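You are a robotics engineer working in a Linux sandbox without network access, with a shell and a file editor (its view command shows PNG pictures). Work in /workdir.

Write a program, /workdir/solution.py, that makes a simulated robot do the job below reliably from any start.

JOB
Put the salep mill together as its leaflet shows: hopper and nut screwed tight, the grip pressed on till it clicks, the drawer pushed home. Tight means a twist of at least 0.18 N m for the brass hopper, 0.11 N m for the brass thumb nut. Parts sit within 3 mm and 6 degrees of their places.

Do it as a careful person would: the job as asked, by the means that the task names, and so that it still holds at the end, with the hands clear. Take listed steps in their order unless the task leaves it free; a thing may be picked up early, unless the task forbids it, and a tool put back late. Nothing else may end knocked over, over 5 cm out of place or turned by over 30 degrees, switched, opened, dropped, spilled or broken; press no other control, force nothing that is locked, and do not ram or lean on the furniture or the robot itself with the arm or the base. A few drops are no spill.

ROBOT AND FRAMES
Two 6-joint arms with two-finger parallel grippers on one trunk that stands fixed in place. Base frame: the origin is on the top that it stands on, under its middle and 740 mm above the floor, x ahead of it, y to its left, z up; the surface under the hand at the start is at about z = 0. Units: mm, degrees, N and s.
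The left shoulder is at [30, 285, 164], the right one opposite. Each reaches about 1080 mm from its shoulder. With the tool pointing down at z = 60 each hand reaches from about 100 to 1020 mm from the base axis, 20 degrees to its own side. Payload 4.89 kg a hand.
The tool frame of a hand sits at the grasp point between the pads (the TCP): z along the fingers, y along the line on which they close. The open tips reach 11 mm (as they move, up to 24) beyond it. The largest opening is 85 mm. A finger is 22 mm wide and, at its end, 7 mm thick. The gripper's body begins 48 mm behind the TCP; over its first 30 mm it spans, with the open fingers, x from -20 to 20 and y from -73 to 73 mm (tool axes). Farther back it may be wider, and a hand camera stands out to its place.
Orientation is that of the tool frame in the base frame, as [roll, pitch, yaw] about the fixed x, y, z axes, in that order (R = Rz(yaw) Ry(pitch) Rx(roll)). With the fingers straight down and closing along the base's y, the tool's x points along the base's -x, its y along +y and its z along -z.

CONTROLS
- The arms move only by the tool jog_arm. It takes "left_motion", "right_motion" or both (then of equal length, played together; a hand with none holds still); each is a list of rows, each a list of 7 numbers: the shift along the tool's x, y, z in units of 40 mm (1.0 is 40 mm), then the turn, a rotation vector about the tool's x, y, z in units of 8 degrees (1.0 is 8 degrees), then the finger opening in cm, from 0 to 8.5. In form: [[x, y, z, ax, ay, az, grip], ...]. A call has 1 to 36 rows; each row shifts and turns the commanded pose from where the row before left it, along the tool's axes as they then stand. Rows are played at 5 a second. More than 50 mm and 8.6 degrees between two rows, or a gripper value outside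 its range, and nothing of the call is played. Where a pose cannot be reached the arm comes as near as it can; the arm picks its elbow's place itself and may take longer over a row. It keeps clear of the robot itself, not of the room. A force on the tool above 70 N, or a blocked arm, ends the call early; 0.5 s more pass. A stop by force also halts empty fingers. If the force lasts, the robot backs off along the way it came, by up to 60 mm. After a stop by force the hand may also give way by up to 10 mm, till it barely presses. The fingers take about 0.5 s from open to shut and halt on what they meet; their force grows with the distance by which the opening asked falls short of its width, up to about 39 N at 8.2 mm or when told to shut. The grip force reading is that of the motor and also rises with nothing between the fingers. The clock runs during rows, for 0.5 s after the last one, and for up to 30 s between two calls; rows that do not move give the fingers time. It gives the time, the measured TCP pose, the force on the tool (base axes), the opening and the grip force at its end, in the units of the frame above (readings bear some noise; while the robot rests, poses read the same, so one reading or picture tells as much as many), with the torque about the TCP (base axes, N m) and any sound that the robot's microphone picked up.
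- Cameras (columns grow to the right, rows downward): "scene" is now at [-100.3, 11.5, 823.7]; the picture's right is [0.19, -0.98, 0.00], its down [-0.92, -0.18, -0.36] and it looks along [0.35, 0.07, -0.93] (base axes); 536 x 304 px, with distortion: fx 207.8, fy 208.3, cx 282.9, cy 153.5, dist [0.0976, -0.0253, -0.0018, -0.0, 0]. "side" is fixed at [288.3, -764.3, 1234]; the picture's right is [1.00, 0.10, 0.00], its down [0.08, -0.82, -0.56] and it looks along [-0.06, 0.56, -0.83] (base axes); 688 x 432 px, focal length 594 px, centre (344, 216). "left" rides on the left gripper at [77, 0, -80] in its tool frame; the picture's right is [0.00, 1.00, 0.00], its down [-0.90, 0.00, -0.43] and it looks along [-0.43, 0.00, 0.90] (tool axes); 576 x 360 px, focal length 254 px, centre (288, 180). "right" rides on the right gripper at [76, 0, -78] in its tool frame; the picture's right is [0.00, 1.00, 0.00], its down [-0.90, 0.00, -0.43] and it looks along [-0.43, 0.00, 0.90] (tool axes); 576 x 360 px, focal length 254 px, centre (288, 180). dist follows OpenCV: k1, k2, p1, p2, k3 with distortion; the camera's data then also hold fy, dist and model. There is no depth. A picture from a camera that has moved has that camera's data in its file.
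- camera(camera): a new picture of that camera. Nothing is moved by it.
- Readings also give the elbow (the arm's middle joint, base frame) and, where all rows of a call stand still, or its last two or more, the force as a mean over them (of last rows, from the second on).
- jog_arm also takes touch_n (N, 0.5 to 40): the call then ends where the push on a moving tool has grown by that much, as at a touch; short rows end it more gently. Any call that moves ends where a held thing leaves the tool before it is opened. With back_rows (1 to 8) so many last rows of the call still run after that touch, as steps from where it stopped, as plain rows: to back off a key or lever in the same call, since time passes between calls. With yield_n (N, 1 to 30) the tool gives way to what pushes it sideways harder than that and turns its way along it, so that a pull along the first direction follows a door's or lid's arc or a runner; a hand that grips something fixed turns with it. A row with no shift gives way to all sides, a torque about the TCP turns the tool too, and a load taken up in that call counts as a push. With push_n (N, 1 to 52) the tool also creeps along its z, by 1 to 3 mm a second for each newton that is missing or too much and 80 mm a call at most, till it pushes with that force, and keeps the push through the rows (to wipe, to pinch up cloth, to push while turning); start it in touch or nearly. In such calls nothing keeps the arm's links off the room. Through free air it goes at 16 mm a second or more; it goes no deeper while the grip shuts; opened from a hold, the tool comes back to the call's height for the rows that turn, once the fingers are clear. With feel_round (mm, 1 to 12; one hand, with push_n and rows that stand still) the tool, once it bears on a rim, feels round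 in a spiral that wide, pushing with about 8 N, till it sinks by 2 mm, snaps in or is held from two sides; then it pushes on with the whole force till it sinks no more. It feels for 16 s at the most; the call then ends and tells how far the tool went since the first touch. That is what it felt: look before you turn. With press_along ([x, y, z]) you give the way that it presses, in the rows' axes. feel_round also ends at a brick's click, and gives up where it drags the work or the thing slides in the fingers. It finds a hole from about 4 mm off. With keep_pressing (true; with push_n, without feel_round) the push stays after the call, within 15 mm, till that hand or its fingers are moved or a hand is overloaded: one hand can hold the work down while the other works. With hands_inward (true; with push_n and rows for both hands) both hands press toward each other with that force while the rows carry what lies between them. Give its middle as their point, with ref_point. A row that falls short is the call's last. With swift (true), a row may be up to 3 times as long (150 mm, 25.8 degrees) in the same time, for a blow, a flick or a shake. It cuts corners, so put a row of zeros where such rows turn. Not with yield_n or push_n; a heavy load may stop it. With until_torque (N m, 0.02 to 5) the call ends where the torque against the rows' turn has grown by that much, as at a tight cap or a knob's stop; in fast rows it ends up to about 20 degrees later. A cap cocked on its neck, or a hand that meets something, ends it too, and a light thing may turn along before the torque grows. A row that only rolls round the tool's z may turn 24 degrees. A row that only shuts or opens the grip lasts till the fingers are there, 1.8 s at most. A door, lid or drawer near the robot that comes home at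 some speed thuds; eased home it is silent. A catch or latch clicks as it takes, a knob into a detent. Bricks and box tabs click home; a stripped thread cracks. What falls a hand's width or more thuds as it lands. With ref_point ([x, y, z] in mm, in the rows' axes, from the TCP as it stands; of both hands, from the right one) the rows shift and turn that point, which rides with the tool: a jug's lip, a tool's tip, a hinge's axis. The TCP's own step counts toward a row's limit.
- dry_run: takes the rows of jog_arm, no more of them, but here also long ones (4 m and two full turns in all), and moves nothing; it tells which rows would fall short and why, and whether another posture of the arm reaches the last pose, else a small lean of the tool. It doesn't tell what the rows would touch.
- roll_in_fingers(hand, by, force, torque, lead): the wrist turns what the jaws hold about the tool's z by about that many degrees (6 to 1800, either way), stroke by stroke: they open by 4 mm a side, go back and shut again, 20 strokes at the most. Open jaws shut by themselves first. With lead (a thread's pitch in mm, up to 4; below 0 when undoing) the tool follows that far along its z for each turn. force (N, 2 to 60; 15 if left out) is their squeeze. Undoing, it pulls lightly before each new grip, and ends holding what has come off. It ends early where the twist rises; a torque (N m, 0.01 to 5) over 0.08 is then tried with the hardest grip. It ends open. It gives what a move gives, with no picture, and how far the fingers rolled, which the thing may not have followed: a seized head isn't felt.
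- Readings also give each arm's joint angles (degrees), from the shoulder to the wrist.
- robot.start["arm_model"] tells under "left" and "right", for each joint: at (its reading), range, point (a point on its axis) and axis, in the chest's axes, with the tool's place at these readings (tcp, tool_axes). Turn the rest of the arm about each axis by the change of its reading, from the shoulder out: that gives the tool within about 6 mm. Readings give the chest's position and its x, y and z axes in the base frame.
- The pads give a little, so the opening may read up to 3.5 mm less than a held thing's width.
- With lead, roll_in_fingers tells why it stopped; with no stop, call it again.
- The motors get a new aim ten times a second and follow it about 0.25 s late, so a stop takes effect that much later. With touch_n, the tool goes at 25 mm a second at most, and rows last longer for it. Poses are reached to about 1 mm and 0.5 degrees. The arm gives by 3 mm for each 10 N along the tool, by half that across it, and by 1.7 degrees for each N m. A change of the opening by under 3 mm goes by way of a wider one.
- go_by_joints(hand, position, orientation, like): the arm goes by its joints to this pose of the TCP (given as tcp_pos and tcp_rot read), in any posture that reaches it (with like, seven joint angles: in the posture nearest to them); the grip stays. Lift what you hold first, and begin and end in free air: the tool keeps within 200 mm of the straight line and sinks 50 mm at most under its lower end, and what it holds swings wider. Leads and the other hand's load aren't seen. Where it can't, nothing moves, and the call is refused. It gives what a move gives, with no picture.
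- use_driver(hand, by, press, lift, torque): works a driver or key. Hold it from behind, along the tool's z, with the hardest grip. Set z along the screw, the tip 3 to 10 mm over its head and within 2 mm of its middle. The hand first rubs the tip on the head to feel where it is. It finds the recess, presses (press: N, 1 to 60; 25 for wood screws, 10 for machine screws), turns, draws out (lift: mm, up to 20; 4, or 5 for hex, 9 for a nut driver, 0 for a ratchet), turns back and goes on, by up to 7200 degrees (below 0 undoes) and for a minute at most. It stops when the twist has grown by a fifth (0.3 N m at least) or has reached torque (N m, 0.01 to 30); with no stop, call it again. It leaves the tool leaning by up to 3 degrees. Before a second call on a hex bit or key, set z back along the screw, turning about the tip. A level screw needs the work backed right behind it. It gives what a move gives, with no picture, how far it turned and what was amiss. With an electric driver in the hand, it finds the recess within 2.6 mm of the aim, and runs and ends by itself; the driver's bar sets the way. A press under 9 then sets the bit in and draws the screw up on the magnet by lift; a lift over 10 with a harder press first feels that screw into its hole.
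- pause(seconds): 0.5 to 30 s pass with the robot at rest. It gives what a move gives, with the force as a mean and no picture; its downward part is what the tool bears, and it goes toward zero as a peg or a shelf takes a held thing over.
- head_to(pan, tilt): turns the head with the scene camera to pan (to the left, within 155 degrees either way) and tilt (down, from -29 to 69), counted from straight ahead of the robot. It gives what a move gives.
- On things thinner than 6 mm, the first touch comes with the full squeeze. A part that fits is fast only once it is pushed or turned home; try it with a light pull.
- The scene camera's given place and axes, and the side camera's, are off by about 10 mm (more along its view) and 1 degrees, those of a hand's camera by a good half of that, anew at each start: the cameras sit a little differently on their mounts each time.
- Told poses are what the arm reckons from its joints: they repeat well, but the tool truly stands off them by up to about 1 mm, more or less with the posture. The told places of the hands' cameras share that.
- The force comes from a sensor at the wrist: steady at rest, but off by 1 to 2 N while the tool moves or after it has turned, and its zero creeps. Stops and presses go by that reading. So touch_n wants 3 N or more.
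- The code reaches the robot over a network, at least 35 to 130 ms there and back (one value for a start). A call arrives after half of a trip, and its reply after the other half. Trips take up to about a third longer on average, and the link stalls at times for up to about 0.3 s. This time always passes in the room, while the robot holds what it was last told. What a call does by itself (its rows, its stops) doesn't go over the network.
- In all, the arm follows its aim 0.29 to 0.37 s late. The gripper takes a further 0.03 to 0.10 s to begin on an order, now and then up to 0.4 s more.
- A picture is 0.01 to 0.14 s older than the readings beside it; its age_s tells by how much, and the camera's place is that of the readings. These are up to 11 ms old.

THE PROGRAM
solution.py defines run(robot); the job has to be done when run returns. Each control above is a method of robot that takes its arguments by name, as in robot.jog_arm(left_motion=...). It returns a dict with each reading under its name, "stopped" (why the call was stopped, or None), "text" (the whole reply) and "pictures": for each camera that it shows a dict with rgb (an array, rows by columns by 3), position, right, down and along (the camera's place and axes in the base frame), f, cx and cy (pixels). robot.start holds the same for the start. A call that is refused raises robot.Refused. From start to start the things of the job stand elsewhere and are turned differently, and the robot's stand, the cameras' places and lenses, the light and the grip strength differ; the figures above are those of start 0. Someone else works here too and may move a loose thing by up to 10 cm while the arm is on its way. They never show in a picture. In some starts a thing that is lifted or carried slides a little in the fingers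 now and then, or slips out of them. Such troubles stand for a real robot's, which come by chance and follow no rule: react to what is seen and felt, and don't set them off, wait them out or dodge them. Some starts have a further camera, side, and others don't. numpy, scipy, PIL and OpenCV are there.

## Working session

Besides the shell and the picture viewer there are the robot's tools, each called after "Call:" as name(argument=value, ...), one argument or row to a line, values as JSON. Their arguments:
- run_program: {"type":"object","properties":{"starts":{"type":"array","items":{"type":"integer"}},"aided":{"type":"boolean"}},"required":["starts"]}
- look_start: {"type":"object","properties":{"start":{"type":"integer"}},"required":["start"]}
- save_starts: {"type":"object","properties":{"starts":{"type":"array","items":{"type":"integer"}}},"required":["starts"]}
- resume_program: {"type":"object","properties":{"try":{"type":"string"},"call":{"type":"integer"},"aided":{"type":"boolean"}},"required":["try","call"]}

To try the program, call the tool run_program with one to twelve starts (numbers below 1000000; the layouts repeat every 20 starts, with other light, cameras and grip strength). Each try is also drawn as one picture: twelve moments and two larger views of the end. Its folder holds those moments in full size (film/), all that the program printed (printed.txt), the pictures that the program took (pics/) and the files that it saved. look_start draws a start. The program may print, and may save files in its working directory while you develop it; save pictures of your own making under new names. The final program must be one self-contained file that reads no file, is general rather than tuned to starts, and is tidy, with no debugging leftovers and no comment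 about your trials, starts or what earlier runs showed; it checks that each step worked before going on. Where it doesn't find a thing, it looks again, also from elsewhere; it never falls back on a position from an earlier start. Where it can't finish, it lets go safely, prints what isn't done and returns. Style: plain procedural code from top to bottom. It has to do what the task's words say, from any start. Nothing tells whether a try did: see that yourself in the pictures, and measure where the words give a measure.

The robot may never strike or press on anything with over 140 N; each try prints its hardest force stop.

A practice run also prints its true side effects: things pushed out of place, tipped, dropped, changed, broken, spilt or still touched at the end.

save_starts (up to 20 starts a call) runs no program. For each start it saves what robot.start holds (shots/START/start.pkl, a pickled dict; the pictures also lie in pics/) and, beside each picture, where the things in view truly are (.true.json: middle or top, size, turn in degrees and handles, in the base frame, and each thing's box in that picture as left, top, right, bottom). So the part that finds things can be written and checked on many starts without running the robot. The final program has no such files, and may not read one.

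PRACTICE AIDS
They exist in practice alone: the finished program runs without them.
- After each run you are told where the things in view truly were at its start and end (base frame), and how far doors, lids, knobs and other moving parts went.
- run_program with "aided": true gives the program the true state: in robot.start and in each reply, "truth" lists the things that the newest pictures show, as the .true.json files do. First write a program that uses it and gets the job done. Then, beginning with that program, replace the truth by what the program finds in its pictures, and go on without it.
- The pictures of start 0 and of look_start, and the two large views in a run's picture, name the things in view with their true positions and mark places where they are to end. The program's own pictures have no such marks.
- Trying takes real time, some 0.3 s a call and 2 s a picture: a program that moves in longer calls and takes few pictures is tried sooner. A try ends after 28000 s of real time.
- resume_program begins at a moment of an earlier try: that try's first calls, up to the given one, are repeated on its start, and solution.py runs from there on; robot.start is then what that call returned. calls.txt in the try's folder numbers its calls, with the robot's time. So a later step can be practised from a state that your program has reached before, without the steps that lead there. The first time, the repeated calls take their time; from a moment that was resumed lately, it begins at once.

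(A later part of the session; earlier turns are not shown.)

View /workdir/tmp/side0.png

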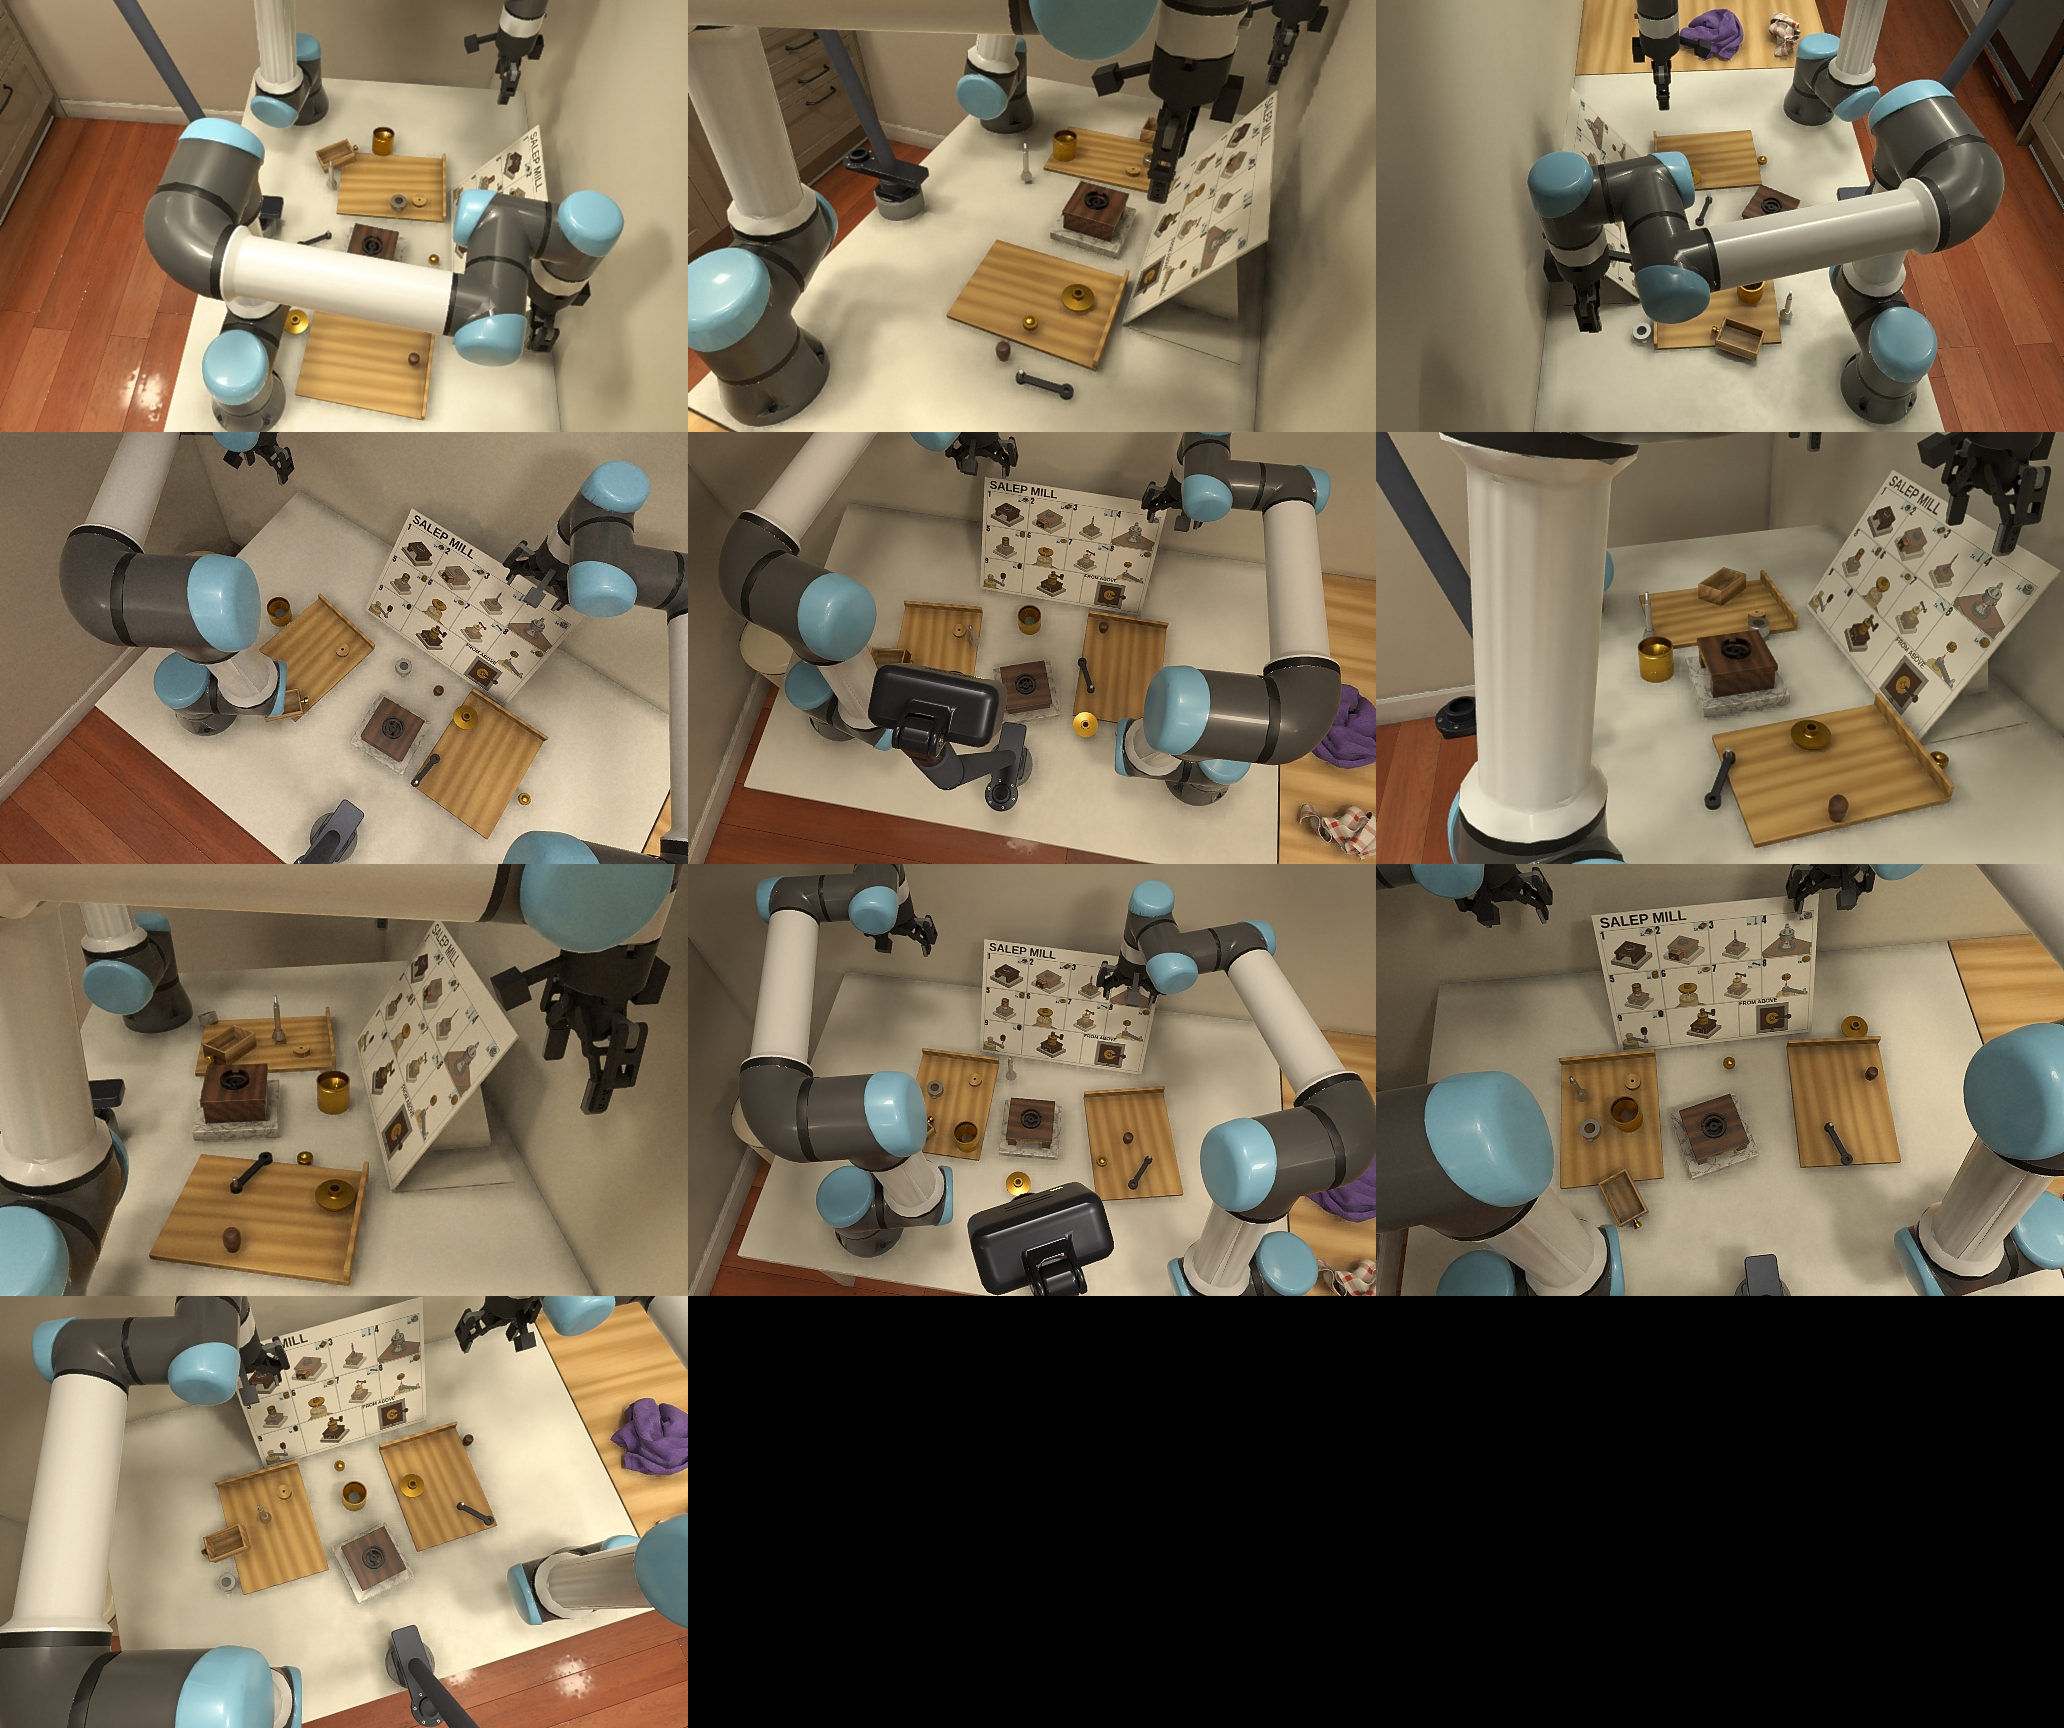

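View /workdir/tmp/scene1.png

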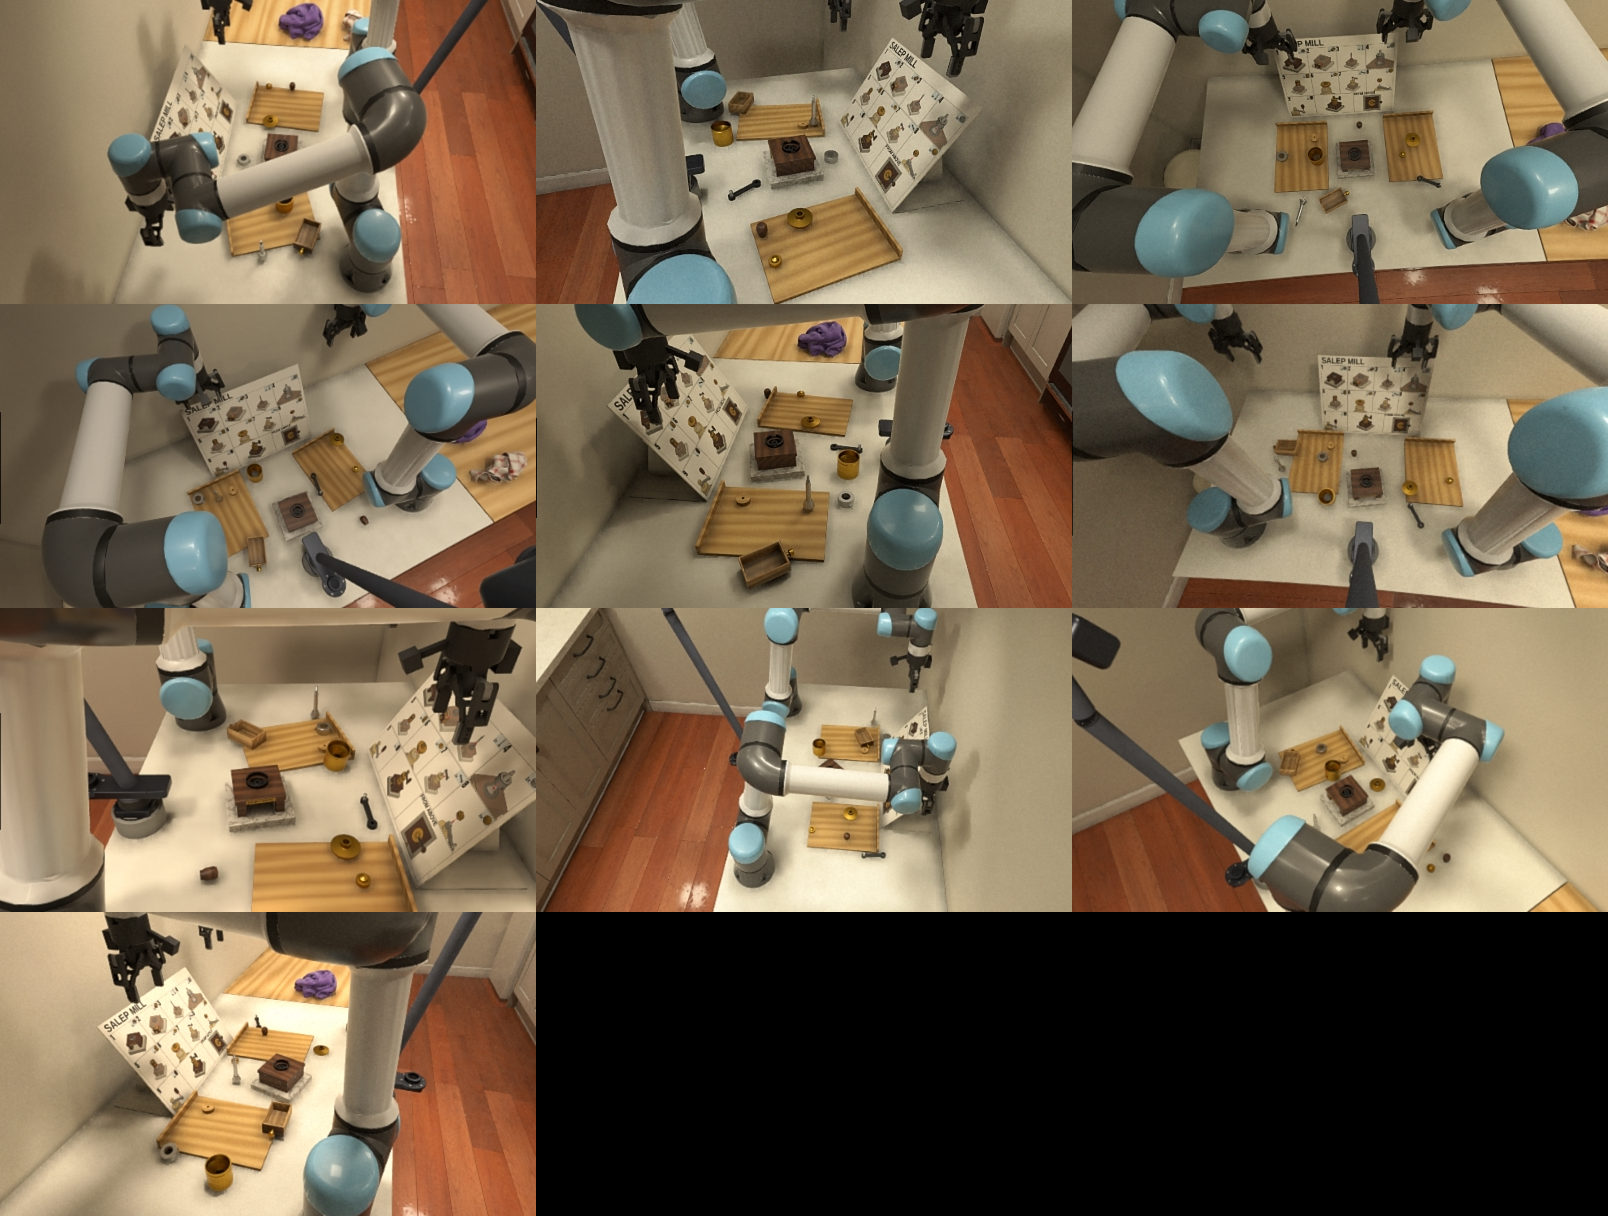

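View /workdir/tmp/scene0.png

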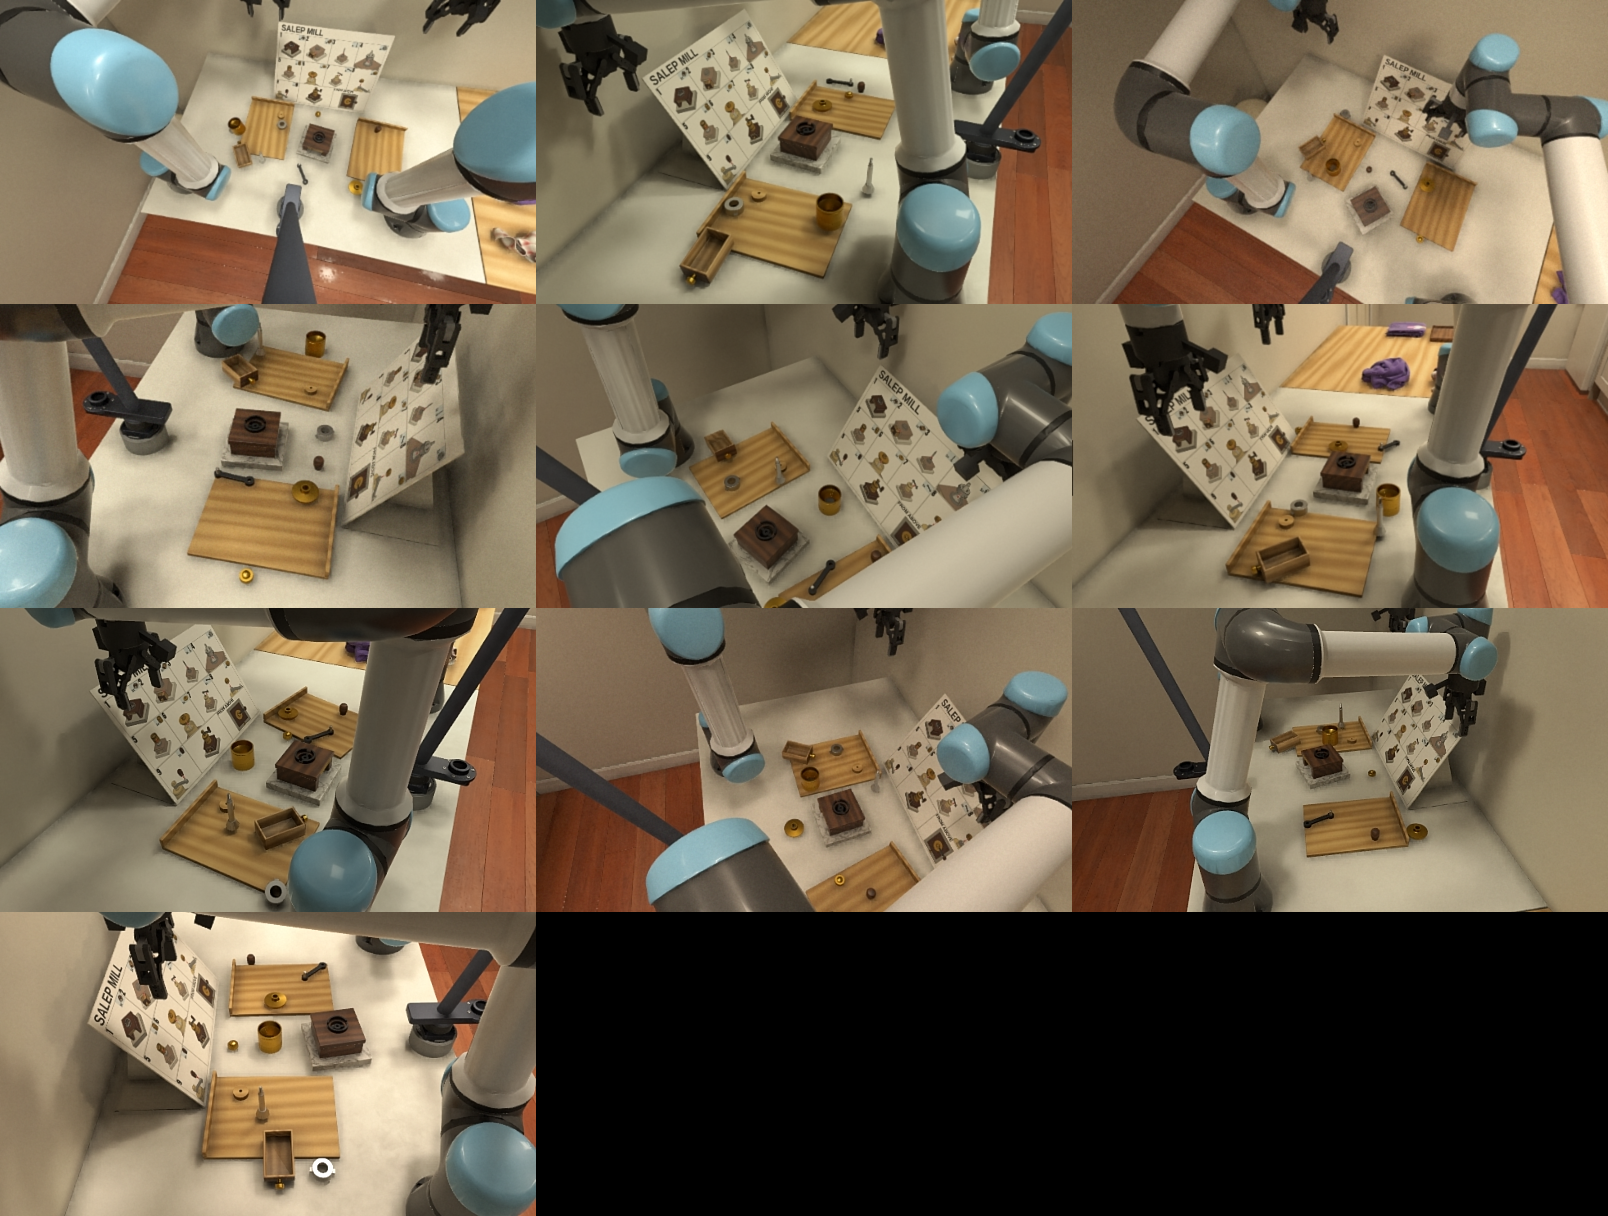

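```bash
cd /workdir && mkdir -p src && cat > src/base0.py <<'E'
import numpy as np, pickle, time
from scipy.spatial.transform import Rotation as Rot

S = {}
def upd(r):
    S['r'] = r
    return r
def pose(h):
    r = S['r']
    return np.array(r[h+'_tcp_pos'], float), Rot.from_euler('xyz', r[h+'_tcp_rot'], degrees=True).as_matrix()
def rv(v):
    return Rot.from_rotvec(np.radians(np.asarray(v, float))).as_matrix()
def down(yaw=0.0):
    return rv([0,0,yaw]) @ np.diag([-1.,1,-1])
def rows_to(p0,R0,p1,R1,g,step=40.,ang=8.):
    w = Rot.from_matrix(R0.T@R1).as_rotvec(degrees=True)
    n = max(1,int(np.ceil(max(np.linalg.norm(p1-p0)/step, np.linalg.norm(w)/ang))))
    rows=[];R=R0
    for i in range(n):
        rows.append([*(R.T@(p1-p0)/n/40),*(w/n/8),g/10])
        R=R@rv(w/n)
    return [[float(x) for x in r] for r in rows]
G={'left':85.,'right':85.}
def move(h,p,R=None,g=None,step=40.,ang=8.,still=0,**kw):
    p0,R0=pose(h)
    if R is None: R=R0
    if p is None: p=p0
    if g is not None: G[h]=g
    rows=rows_to(p0,R0,np.array(p,float),R,G[h],step,ang)+[[0,0,0,0,0,0,G[h]/10]]*still
    for i in range(0,len(rows),36):
        r=upd(S['robot'].jog_arm(**{h+'_motion':rows[i:i+36]},**kw))
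        if r['stopped']:
            print('STOP',r['stopped']);break
    return r
def truth(r=None):
    return {t['name']:t for t in (r or S['r']).get('truth',[])}
PICS=[]
def shot(h,tag=''):
    r=upd(S['robot'].camera(camera=h))
    p=dict(r['pictures'][h]); p['tag']=tag; p['hand']=h; p['truth']=r.get('truth')
    if h in G: p['tcp']=pose(h); p['opening']=r[h+'_opening']
    PICS.append(p)
    return p
def dump():
    pickle.dump(PICS,open('views.pkl','wb'))
CAM=np.array([77.,0,-80]); ALONG=np.array([-0.4304,0,0.9026])
def view(h,target,dist,yaw,tilt,tag=''):
    """camera looks at target from dist; tilt = angle of the view from the vertical"""
    R=rv([0,0,yaw])@rv([0,-(tilt-25.5),0])@down()
    p=np.array(target,float)-dist*(R@ALONG)-R@CAM
    r=move(h,p,R,still=2)
    q,Q=pose(h)
    print(tag,'err',np.round(q-p,1),np.round(Rot.from_matrix(Q.T@R).as_rotvec(degrees=True),2),r[h+'_joint angles'],r['time_s'])
    return shot(h,tag)
E
cat src/base0.py > solution.py; cat >> solution.py <<'E'
def run(robot):
    S['robot']=robot; upd(robot.start)
    T=truth()
    print(robot.start['truth'])
    print([m for m in dir(robot) if not m.startswith('_')])
    r=move('right',[400,-400,360]); print(r['text'], list(r.keys()), list(r['pictures']))
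    move('left',[380,100,360])
    for row,(x,z) in enumerate([(620,200),(565,125),(510,50)]):
        ys=[100,0,-100,-200]
        if row==1: ys=ys[::-1]
        if row==2: ys=[90,-50,-190]
        for y in ys:
            view('left',[x,y,z],145,0,52,f'leaf{row}_{y}')
    move('left',[380,0,360],down())
    dump()
E
```

```text
(no output)
```

Call:
run_program(
  starts=[0],
  aided=true,
)

```text
start 0: the program crashed; ended at 6 s after 4 calls; force stops 0; side effects: mill leaflet is still touched; picture: runs/002_start0/film.png
truly, at the start (base frame, mm): mill box middle [289.0, -66.0, 40.0], turned -98.0 degrees; powder drawer middle [182.0, 231.0, 26.0], turned 117.0 degrees; burr spindle middle [172.0, 145.0, 53.0], turned -95.0 degrees; ring burr middle [346.0, 95.0, 20.0], turned -86.0 degrees; hopper cover middle [132.0, -241.0, 11.0], turned 105.0 degrees; mill crank middle [148.0, -26.0, 13.0], turned 29.0 degrees; brass hopper middle [296.0, 282.0, 33.0], turned 73.0 degrees; brass thumb nut middle [437.0, -54.0, 10.0], turned -148.0 degrees; wooden grip middle [394.0, -310.0, 26.0], turned -18.0 degrees; mill leaflet middle [575.0, -49.0, 133.0], turned -90.0 degrees; burr board middle [328.0, 158.0, 16.0], turned -90.0 degrees; crank board middle [296.0, -316.0, 16.0], turned -96.0 degrees
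truly, at the end (base frame, mm): mill box middle [289.0, -66.0, 40.0], turned -98.0 degrees; powder drawer middle [182.0, 231.0, 26.0], turned 117.0 degrees; burr spindle middle [172.0, 145.0, 53.0], turned -95.0 degrees; ring burr middle [346.0, 95.0, 20.0], turned -86.0 degrees; hopper cover middle [132.0, -241.0, 11.0], turned 105.0 degrees; mill crank middle [148.0, -26.0, 13.0], turned 29.0 degrees; brass hopper middle [296.0, 282.0, 33.0], turned 73.0 degrees; brass thumb nut middle [437.0, -54.0, 10.0], turned -148.0 degrees; wooden grip middle [394.0, -310.0, 26.0], turned -18.0 degrees; mill leaflet middle [578.0, -49.0, 135.0], turned -90.0 degrees; burr board middle [328.0, 158.0, 16.0], turned -90.0 degrees; crank board middle [296.0, -316.0, 16.0], turned -96.0 degrees
': [420.0, 193.0, 265.0], 'yaw': -90.0, 'tilt': 0, 'foot_top_z': [0.0, 265.0]}, {'name': 'burr board', 'centre': [328.0, 158.0, 16.0], 'size': [200.0, 270.0, 32.0], 'yaw': -90.0, 'tilt': 0, 'foot_top_z': [0.0, 32.0]}, {'name': 'crank board', 'centre': [296.0, -316.0, 16.0], 'size': [200.0, 270.0, 32.0], 'yaw': -96.0, 'tilt': 0, 'foot_top_z': [0.0, 32.0]}]
['Refused', 'start']
time_s: 1.6
left_tcp_pos: [531.2, 179.2, 358.3]
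left_tcp_rot: [-179.9, 0.0, 180.0]
left_ft_force: [0.1, 0.2, 0.6]
left_wrist_torque: [-0.03, 0.02, -0.01]
left_opening: 85.1
left_finger_force: 0.1
left_joint angles: [12.3, 2.7, 0.0, 85.6, 88.3, 89.9, 12.4]
left_elbow: [77.9, 409.2, 588.9]
right_tcp_pos: [400.2, -400.2, 359.7]
right_tcp_rot: [179.9, 0.2, 180.0]
right_ft_force: [0.1, -0.6, 1.1]
right_wrist_torque: [0.09, 0.02, 0.01]
right_opening: 85.1
right_finger_force: 0.1
right_joint angles: [-19.9, -24.5, 0.0, 107.0, 82.7, 89.8, -19.9]
right_elbow: [-103.1, -353.2, 551.0]
right joints allow a turn about the tool's z of: [190.0, -150.0]
chest position: [-0.0, 0.0, 164.0]
chest axes: [[1.0, -0.0001, 0.0], [0.0001, 1.0, 0.0], [0.0, 0.0, 1.0]]
head pan, tilt: [10.9, 69.1] ['stopped', 'text', 'time_s', 'left_tcp_pos', 'left_tcp_rot', 'left_ft_force', 'left_wrist_torque', 'left_opening', 'left_finger_force', 'left_joint angles', 'left_elbow', 'right_tcp_pos', 'right_tcp_rot', 'right_ft_force', 'right_wrist_torque', 'right_opening', 'right_finger_force', 'right_joint angles', 'right_elbow', "right joints allow a turn about the tool's z of", 'chest position', 'chest axes', 'head pan, tilt', 'truth', 'pictures'] []
leaf0_100 err [-0.9  0.5  0.3] [-0.2  0.1 -0. ] [21.6, 10.4, 0.0, 102.9, 138.4, 99.2, 19.4] 5.8
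Traceback (most recent call last):
  File "solution.py", line 67, in run
    view('left',[x,y,z],145,0,52,f'leaf{row}_{y}')
    ~~~~^^^^^^^^^^^^^^^^^^^^^^^^^^^^^^^^^^^^^^^^^^
  File "solution.py", line 54, in view
    return shot(h,tag)
  File "solution.py", line 41, in shot
    if h in G: p['tcp']=pose(h); p['opening']=r[h+'_opening']
                        ~~~~^^^
  File "solution.py", line 10, in pose
    return np.array(r[h+'_tcp_pos'], float), Rot.from_euler('xyz', r[h+'_tcp_rot'], degrees=True).as_matrix()
                    ~^^^^^^^^^^^^^^
KeyError: 'left_tcp_pos'
```

```bash
cd /workdir && ls runs/002_start0 runs/002_start0/*/ && cat runs/002_start0/calls.txt | cut -c1-300; python3 - <<'E'
s=open('src/base0.py').read()
s=s.replace("r=upd(S['robot'].camera(camera=h))","r=S['robot'].camera(camera=h)")
open('src/base0.py','w').write(s)
E
cat src/base0.py > solution.py; cat >> solution.py <<'E'
def run(robot):
    S['robot']=robot; upd(robot.start)
    T=truth()
    r=move('right',[400,-400,360])
    move('left',[380,100,360])
    for row,(x,z) in enumerate([(605,200),(555,125),(505,50)]):
        ys=[100,0,-100,-200]
        if row==1: ys=ys[::-1]
        if row==2: ys=[90,-50,-190]
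        for y in ys:
            view('left',[x,y,z],150,0,52,f'leaf{row}_{y}')
    move('left',[380,0,360],down())
    dump()
E
```

```text
runs/002_start0:
calls.txt
film
film.png
pics
printed.txt
solution.py

runs/002_start0/film/:
00_0s.png
01_0s.png
02_0s.png
03_6s.png
04_6s.png
05_6s.png
06_6s.png
07_6s.png
08_6s.png
09_6s.png
10_6s.png
11_6s.png

runs/002_start0/pics/:
000_left.json
000_left.png
000_right.json
000_right.png
000_scene.json
000_scene.png
000_side.json
000_side.png
005_left.json
005_left.png
1 1.6 s jog_arm
2 3.3 s jog_arm
3 5.8 s jog_arm
4 5.9 s camera
```

Call:
run_program(
  starts=[0],
  aided=true,
)

```text
start 0: the program crashed; ended at 6 s after 4 calls; force stops 0; side effects: none; picture: runs/003_start0/film.png
truly, at the start (base frame, mm): mill box middle [289.0, -66.0, 40.0], turned -98.0 degrees; powder drawer middle [182.0, 231.0, 26.0], turned 117.0 degrees; burr spindle middle [172.0, 145.0, 53.0], turned -95.0 degrees; ring burr middle [346.0, 95.0, 20.0], turned -86.0 degrees; hopper cover middle [132.0, -241.0, 11.0], turned 105.0 degrees; mill crank middle [148.0, -26.0, 13.0], turned 29.0 degrees; brass hopper middle [296.0, 282.0, 33.0], turned 73.0 degrees; brass thumb nut middle [437.0, -54.0, 10.0], turned -148.0 degrees; wooden grip middle [394.0, -310.0, 26.0], turned -18.0 degrees; mill leaflet middle [575.0, -49.0, 133.0], turned -90.0 degrees; burr board middle [328.0, 158.0, 16.0], turned -90.0 degrees; crank board middle [296.0, -316.0, 16.0], turned -96.0 degrees
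truly, at the end (base frame, mm): mill box middle [289.0, -66.0, 40.0], turned -98.0 degrees; powder drawer middle [182.0, 231.0, 26.0], turned 117.0 degrees; burr spindle middle [172.0, 145.0, 53.0], turned -95.0 degrees; ring burr middle [346.0, 95.0, 20.0], turned -86.0 degrees; hopper cover middle [132.0, -241.0, 11.0], turned 105.0 degrees; mill crank middle [148.0, -26.0, 13.0], turned 29.0 degrees; brass hopper middle [296.0, 282.0, 33.0], turned 73.0 degrees; brass thumb nut middle [437.0, -54.0, 10.0], turned -148.0 degrees; wooden grip middle [394.0, -310.0, 26.0], turned -18.0 degrees; mill leaflet middle [575.0, -49.0, 133.0], turned -90.0 degrees; burr board middle [328.0, 158.0, 16.0], turned -90.0 degrees; crank board middle [296.0, -316.0, 16.0], turned -96.0 degrees
leaf0_100 err [ 0.6 -0.4 -0.6] [-0.  -0.1  0. ] [22.5, 8.6, 0.0, 104.7, 137.9, 99.8, 20.3] 5.6
Traceback (most recent call last):
  File "solution.py", line 65, in run
    view('left',[x,y,z],150,0,52,f'leaf{row}_{y}')
    ~~~~^^^^^^^^^^^^^^^^^^^^^^^^^^^^^^^^^^^^^^^^^^
  File "solution.py", line 54, in view
    return shot(h,tag)
  File "solution.py", line 41, in shot
    if h in G: p['tcp']=pose(h); p['opening']=r[h+'_opening']
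                                              ~^^^^^^^^^^^^^^
KeyError: 'left_opening'
```

```bash
cd /workdir && sed -i "s/p\['opening'\]=r\[h/p['opening']=S['r'][h/" src/base0.py solution.py
```

```text
(no output)
```

Call:
run_program(
  starts=[0],
  aided=true,
)

```text
start 0: the program ran to its end; ended at 27 s after 25 calls; force stops 0; side effects: none; picture: runs/004_start0/film.png
truly, at the start (base frame, mm): mill box middle [289.0, -66.0, 40.0], turned -98.0 degrees; powder drawer middle [182.0, 231.0, 26.0], turned 117.0 degrees; burr spindle middle [172.0, 145.0, 53.0], turned -95.0 degrees; ring burr middle [346.0, 95.0, 20.0], turned -86.0 degrees; hopper cover middle [132.0, -241.0, 11.0], turned 105.0 degrees; mill crank middle [148.0, -26.0, 13.0], turned 29.0 degrees; brass hopper middle [296.0, 282.0, 33.0], turned 73.0 degrees; brass thumb nut middle [437.0, -54.0, 10.0], turned -148.0 degrees; wooden grip middle [394.0, -310.0, 26.0], turned -18.0 degrees; mill leaflet middle [575.0, -49.0, 133.0], turned -90.0 degrees; burr board middle [328.0, 158.0, 16.0], turned -90.0 degrees; crank board middle [296.0, -316.0, 16.0], turned -96.0 degrees
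truly, at the end (base frame, mm): mill box middle [289.0, -66.0, 40.0], turned -98.0 degrees; powder drawer middle [182.0, 231.0, 26.0], turned 117.0 degrees; burr spindle middle [172.0, 145.0, 53.0], turned -95.0 degrees; ring burr middle [346.0, 95.0, 20.0], turned -86.0 degrees; hopper cover middle [132.0, -241.0, 11.0], turned 105.0 degrees; mill crank middle [148.0, -26.0, 13.0], turned 29.0 degrees; brass hopper middle [296.0, 282.0, 33.0], turned 73.0 degrees; brass thumb nut middle [437.0, -54.0, 10.0], turned -148.0 degrees; wooden grip middle [394.0, -310.0, 26.0], turned -18.0 degrees; mill leaflet middle [575.0, -49.0, 133.0], turned -90.0 degrees; crank board middle [296.0, -316.0, 16.0], turned -96.0 degrees; burr board middle [328.0, 158.0, 16.0], turned -90.0 degrees
leaf0_100 err [-0.4  0.  -0.4] [-0.1 -0.2  0. ] [22.4, 8.4, 0.0, 104.7, 137.7, 99.6, 20.3] 5.6
leaf0_0 err [ 0.1 -0.5 -0.4] [-0.04  0.1  -0.09] [31.8, 16.7, 0.0, 94.0, 133.9, 103.7, 29.0] 7.5
leaf0_-100 err [ 0.5  0.5 -0.3] [-0.04  0.1  -0.09] [39.3, 26.1, 0.0, 80.2, 127.6, 106.5, 36.1] 9.3
leaf0_-200 err [0.4 0.1 0.8] [ 0.2  0.  -0. ] [45.4, 37.4, 0.0, 61.7, 118.2, 108.6, 42.3] 11.1
leaf1_-200 err [-0.2 -1.  -0. ] [ 0.2  0.  -0. ] [48.4, 36.4, 0.0, 74.7, 129.2, 109.6, 45.3] 12.9
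leaf1_-100 err [-0.   0.3 -0.9] [-0.27  0.    0.27] [42.1, 25.9, 0.0, 92.3, 138.8, 107.2, 39.2] 14.8
leaf1_0 err [ 0.5  0.1 -0.1] [-0.06  0.1   0.09] [34.5, 16.9, 0.0, 105.9, 145.2, 104.6, 31.6] 16.6
leaf1_100 err [-0.3 -0.5  0.2] [-0.1  0.1 -0. ] [24.9, 8.6, 0.0, 117.1, 150.2, 100.8, 22.5] 18.4
leaf2_90 err [-0.4  0.3  0.5] [ 0.26 -0.3  -0.09] [28.8, 12.7, 0.0, 126.2, 162.1, 102.5, 26.1] 20.2
leaf2_-50 err [ 0.2  0.  -0. ] [-0.13 -0.2  -0.27] [41.8, 23.9, 0.0, 108.7, 152.9, 107.1, 38.4] 22.2
leaf2_-190 err [ 0.2 -0.1 -0.1] [0.14 0.3  0.09] [51.0, 36.6, 0.0, 86.5, 140.6, 110.6, 47.9] 24.3
```

```bash
cd /workdir; ls runs/004_start0; cat > tmp/u.py <<'E'
import pickle,numpy as np,cv2,glob,json
from PIL import Image
def montage(ims,cols,fn,labels=None):
    H=max(i.shape[0] for i in ims);W=max(i.shape[1] for i in ims)
    rows=-(-len(ims)//cols)
    o=np.zeros((H*rows,W*cols,3),np.uint8)
    for k,i in enumerate(ims):
        if i.ndim==2: i=np.dstack([i]*3)
        o[k//cols*H:k//cols*H+i.shape[0],k%cols*W:k%cols*W+i.shape[1]]=i
        if labels: cv2.putText(o,str(labels[k]),(k%cols*W+3,k//cols*H+13),0,0.45,(0,255,255),1,cv2.LINE_AA)
    Image.fromarray(o).save(fn)
def load(run):
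    f=glob.glob(f'/workdir/runs/{run:03d}_*/**/views.pkl',recursive=True)[0]
    return pickle.load(open(f,'rb'))
E
python3 -c "
import sys;sys.path.insert(0,'tmp')
from u import *
V=load(4)
ims=[cv2.resize(np.ascontiguousarray(v['rgb'][::-1,::-1][60:310,165:415]),None,fx=2,fy=2,interpolation=cv2.INTER_CUBIC) for v in V]
montage(ims,4,'tmp/m.png')
"
```

```text
calls.txt
film
film.png
pics
printed.txt
solution.py
views.pkl
```

View /workdir/tmp/m.png

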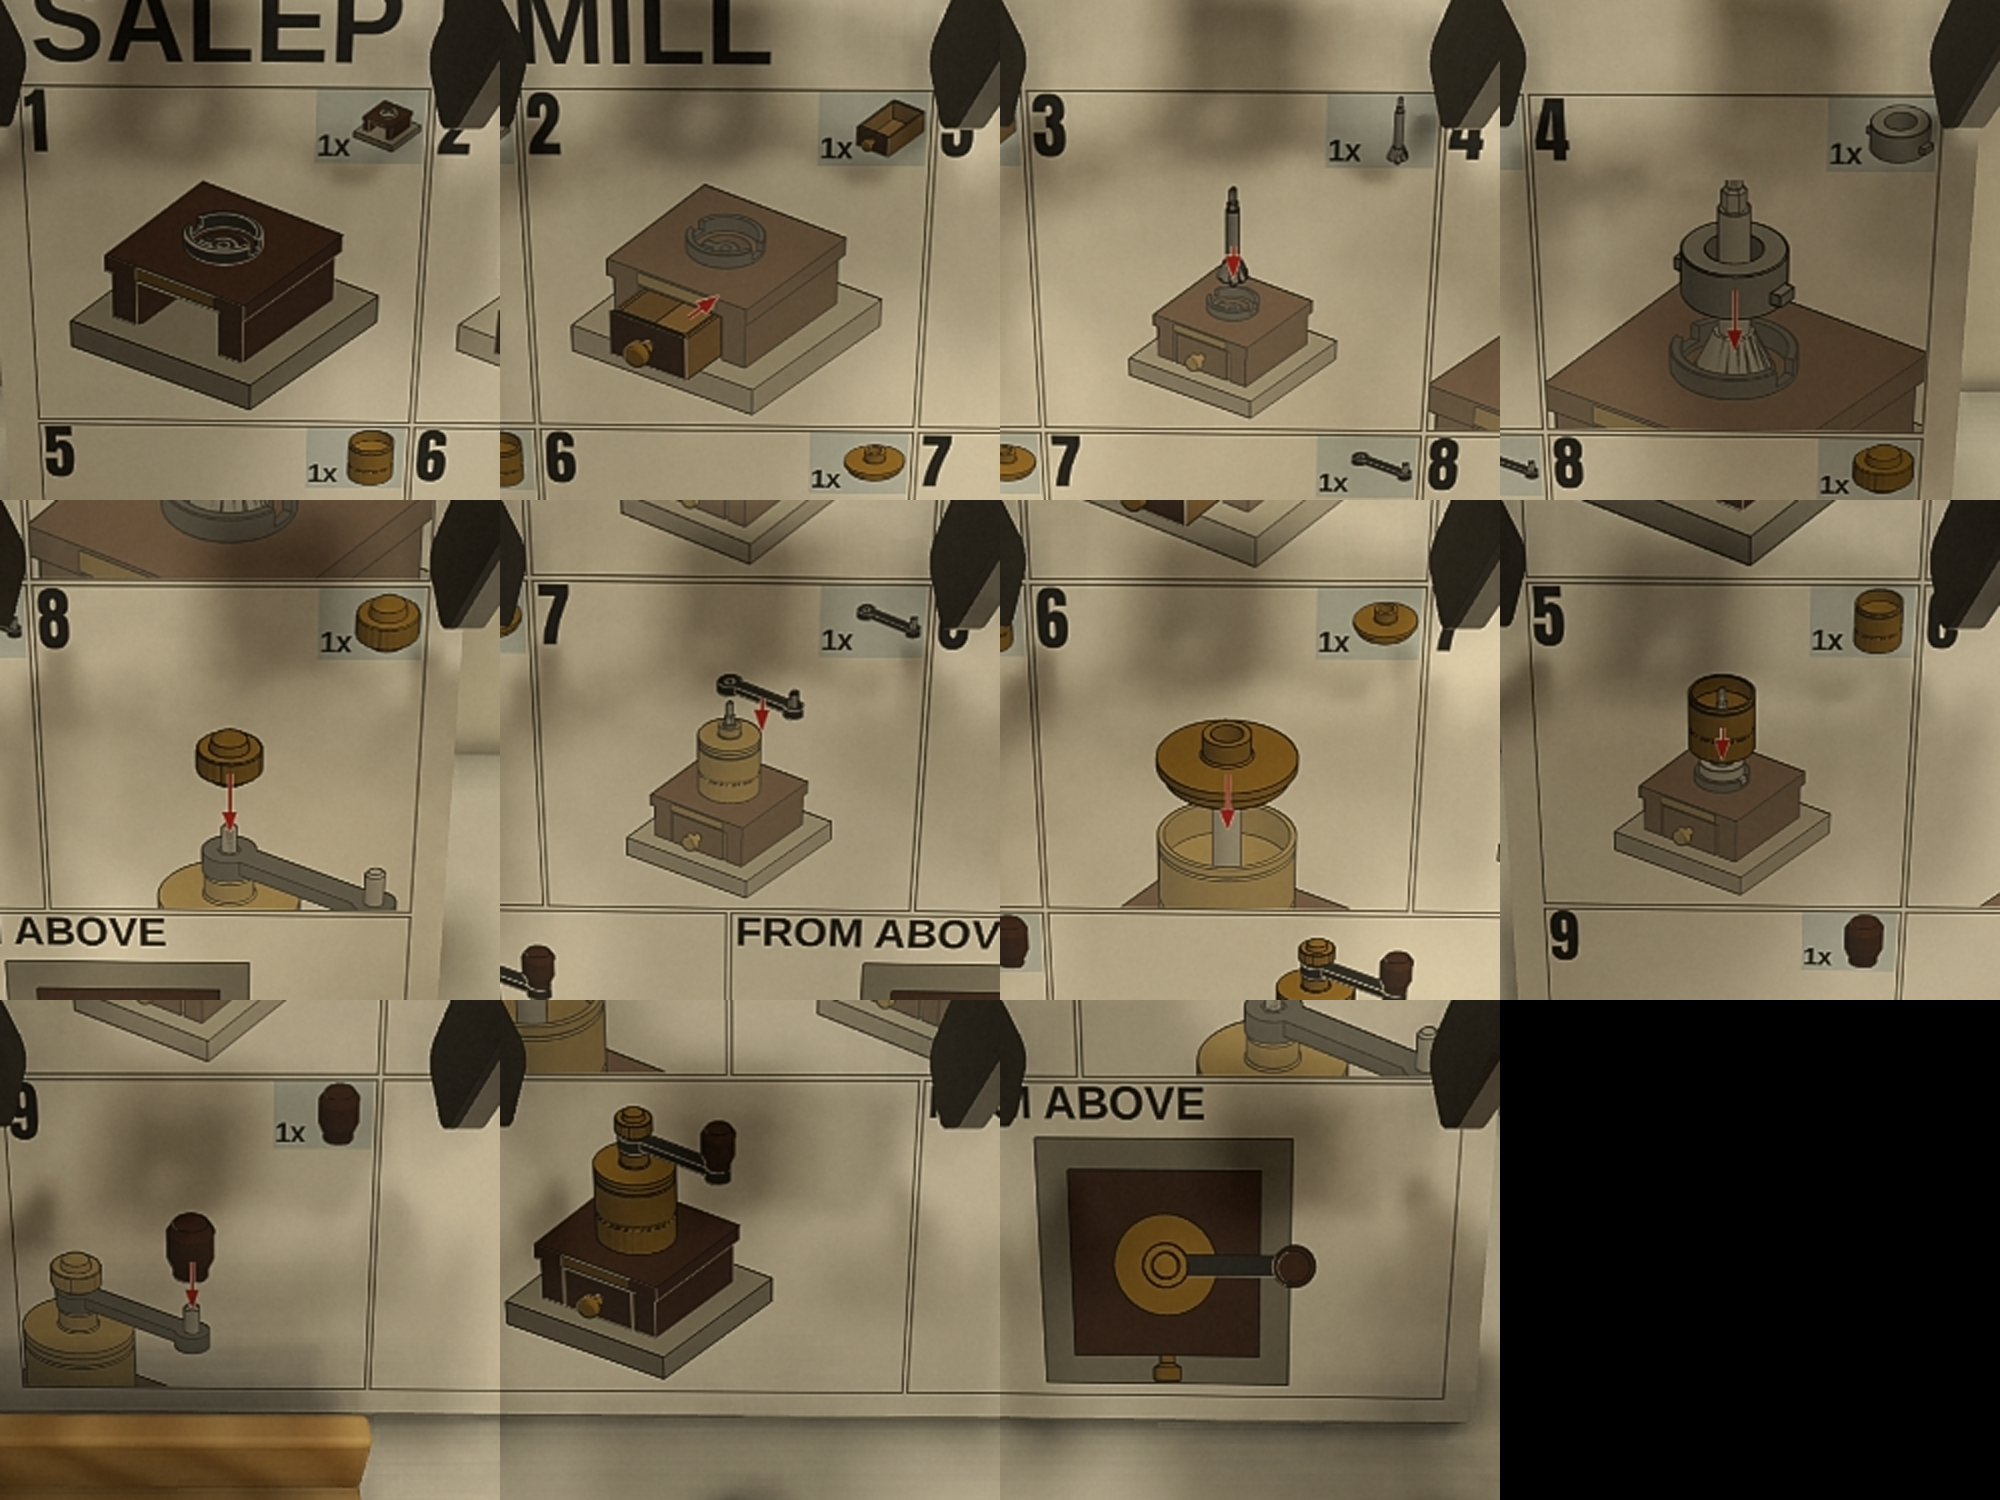

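```bash
cd /workdir && cat src/base0.py > solution.py; cat >> solution.py <<'E'
def up(h,z=230):
    p,R=pose(h); p[2]=max(p[2],z); move(h,p,R)
def run(robot):
    S['robot']=robot; upd(robot.start)
    T=truth()
    up('left',360);up('right',360)
    move('right',[400,-400,360]); shot('right','home')
    move('left',[400,300,360]); shot('left','home')
    def c(n,z=None):
        p=np.array(T[n]['centre'])
        if z is not None:p[2]=z
        return p
    def tour(h,n,z,views):
        p=c(n,z)
        move(h,[p[0],p[1],max(z+130,200)],down(views[0][1]))
        for d,yaw,tilt in views:
            view(h,p,d,yaw,tilt,f'{n}_{yaw}_{tilt}')
        up(h)
        move(h,None,down())
    tour('left','mill box',80,[(125,-90,25),(125,-42,25),(125,0,25),(125,48,25),(125,90,25),(110,48,0),(110,-42,0)])
    tour('left','mill box',45,[(200,-42,60),(200,0,60),(200,-42,25)])
    tour('left','brass hopper',60,[(125,0,25),(110,0,0),(140,-60,55)])
    tour('left','powder drawer',35,[(140,23,25),(130,23,0),(150,23,55),(150,90,50)])
    tour('left','burr spindle',95,[(120,0,25),(110,0,0),(120,60,25)])
    tour('left','burr spindle',60,[(130,0,65),(130,30,65)])
    move('left',[400,400,300],down())
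    for n,z in [('hopper cover',25),('brass thumb nut',25),('wooden grip',30),('mill crank',15)]:
        tour('right',n,z,[(120,0,25),(110,0,0),(125,60,25),(120,20,50)]+([(125,-83,50),(120,-83,25),(110,-83,0)] if 'crank' in n else []))
    move('right',[400,-400,300],down())
    for g in (60,40,20,0):
        for h in ('left','right'):
            move(h,None,None,g,still=4); shot(h,f'g{g}')
    dump()
E
```

```text
(no output)
```

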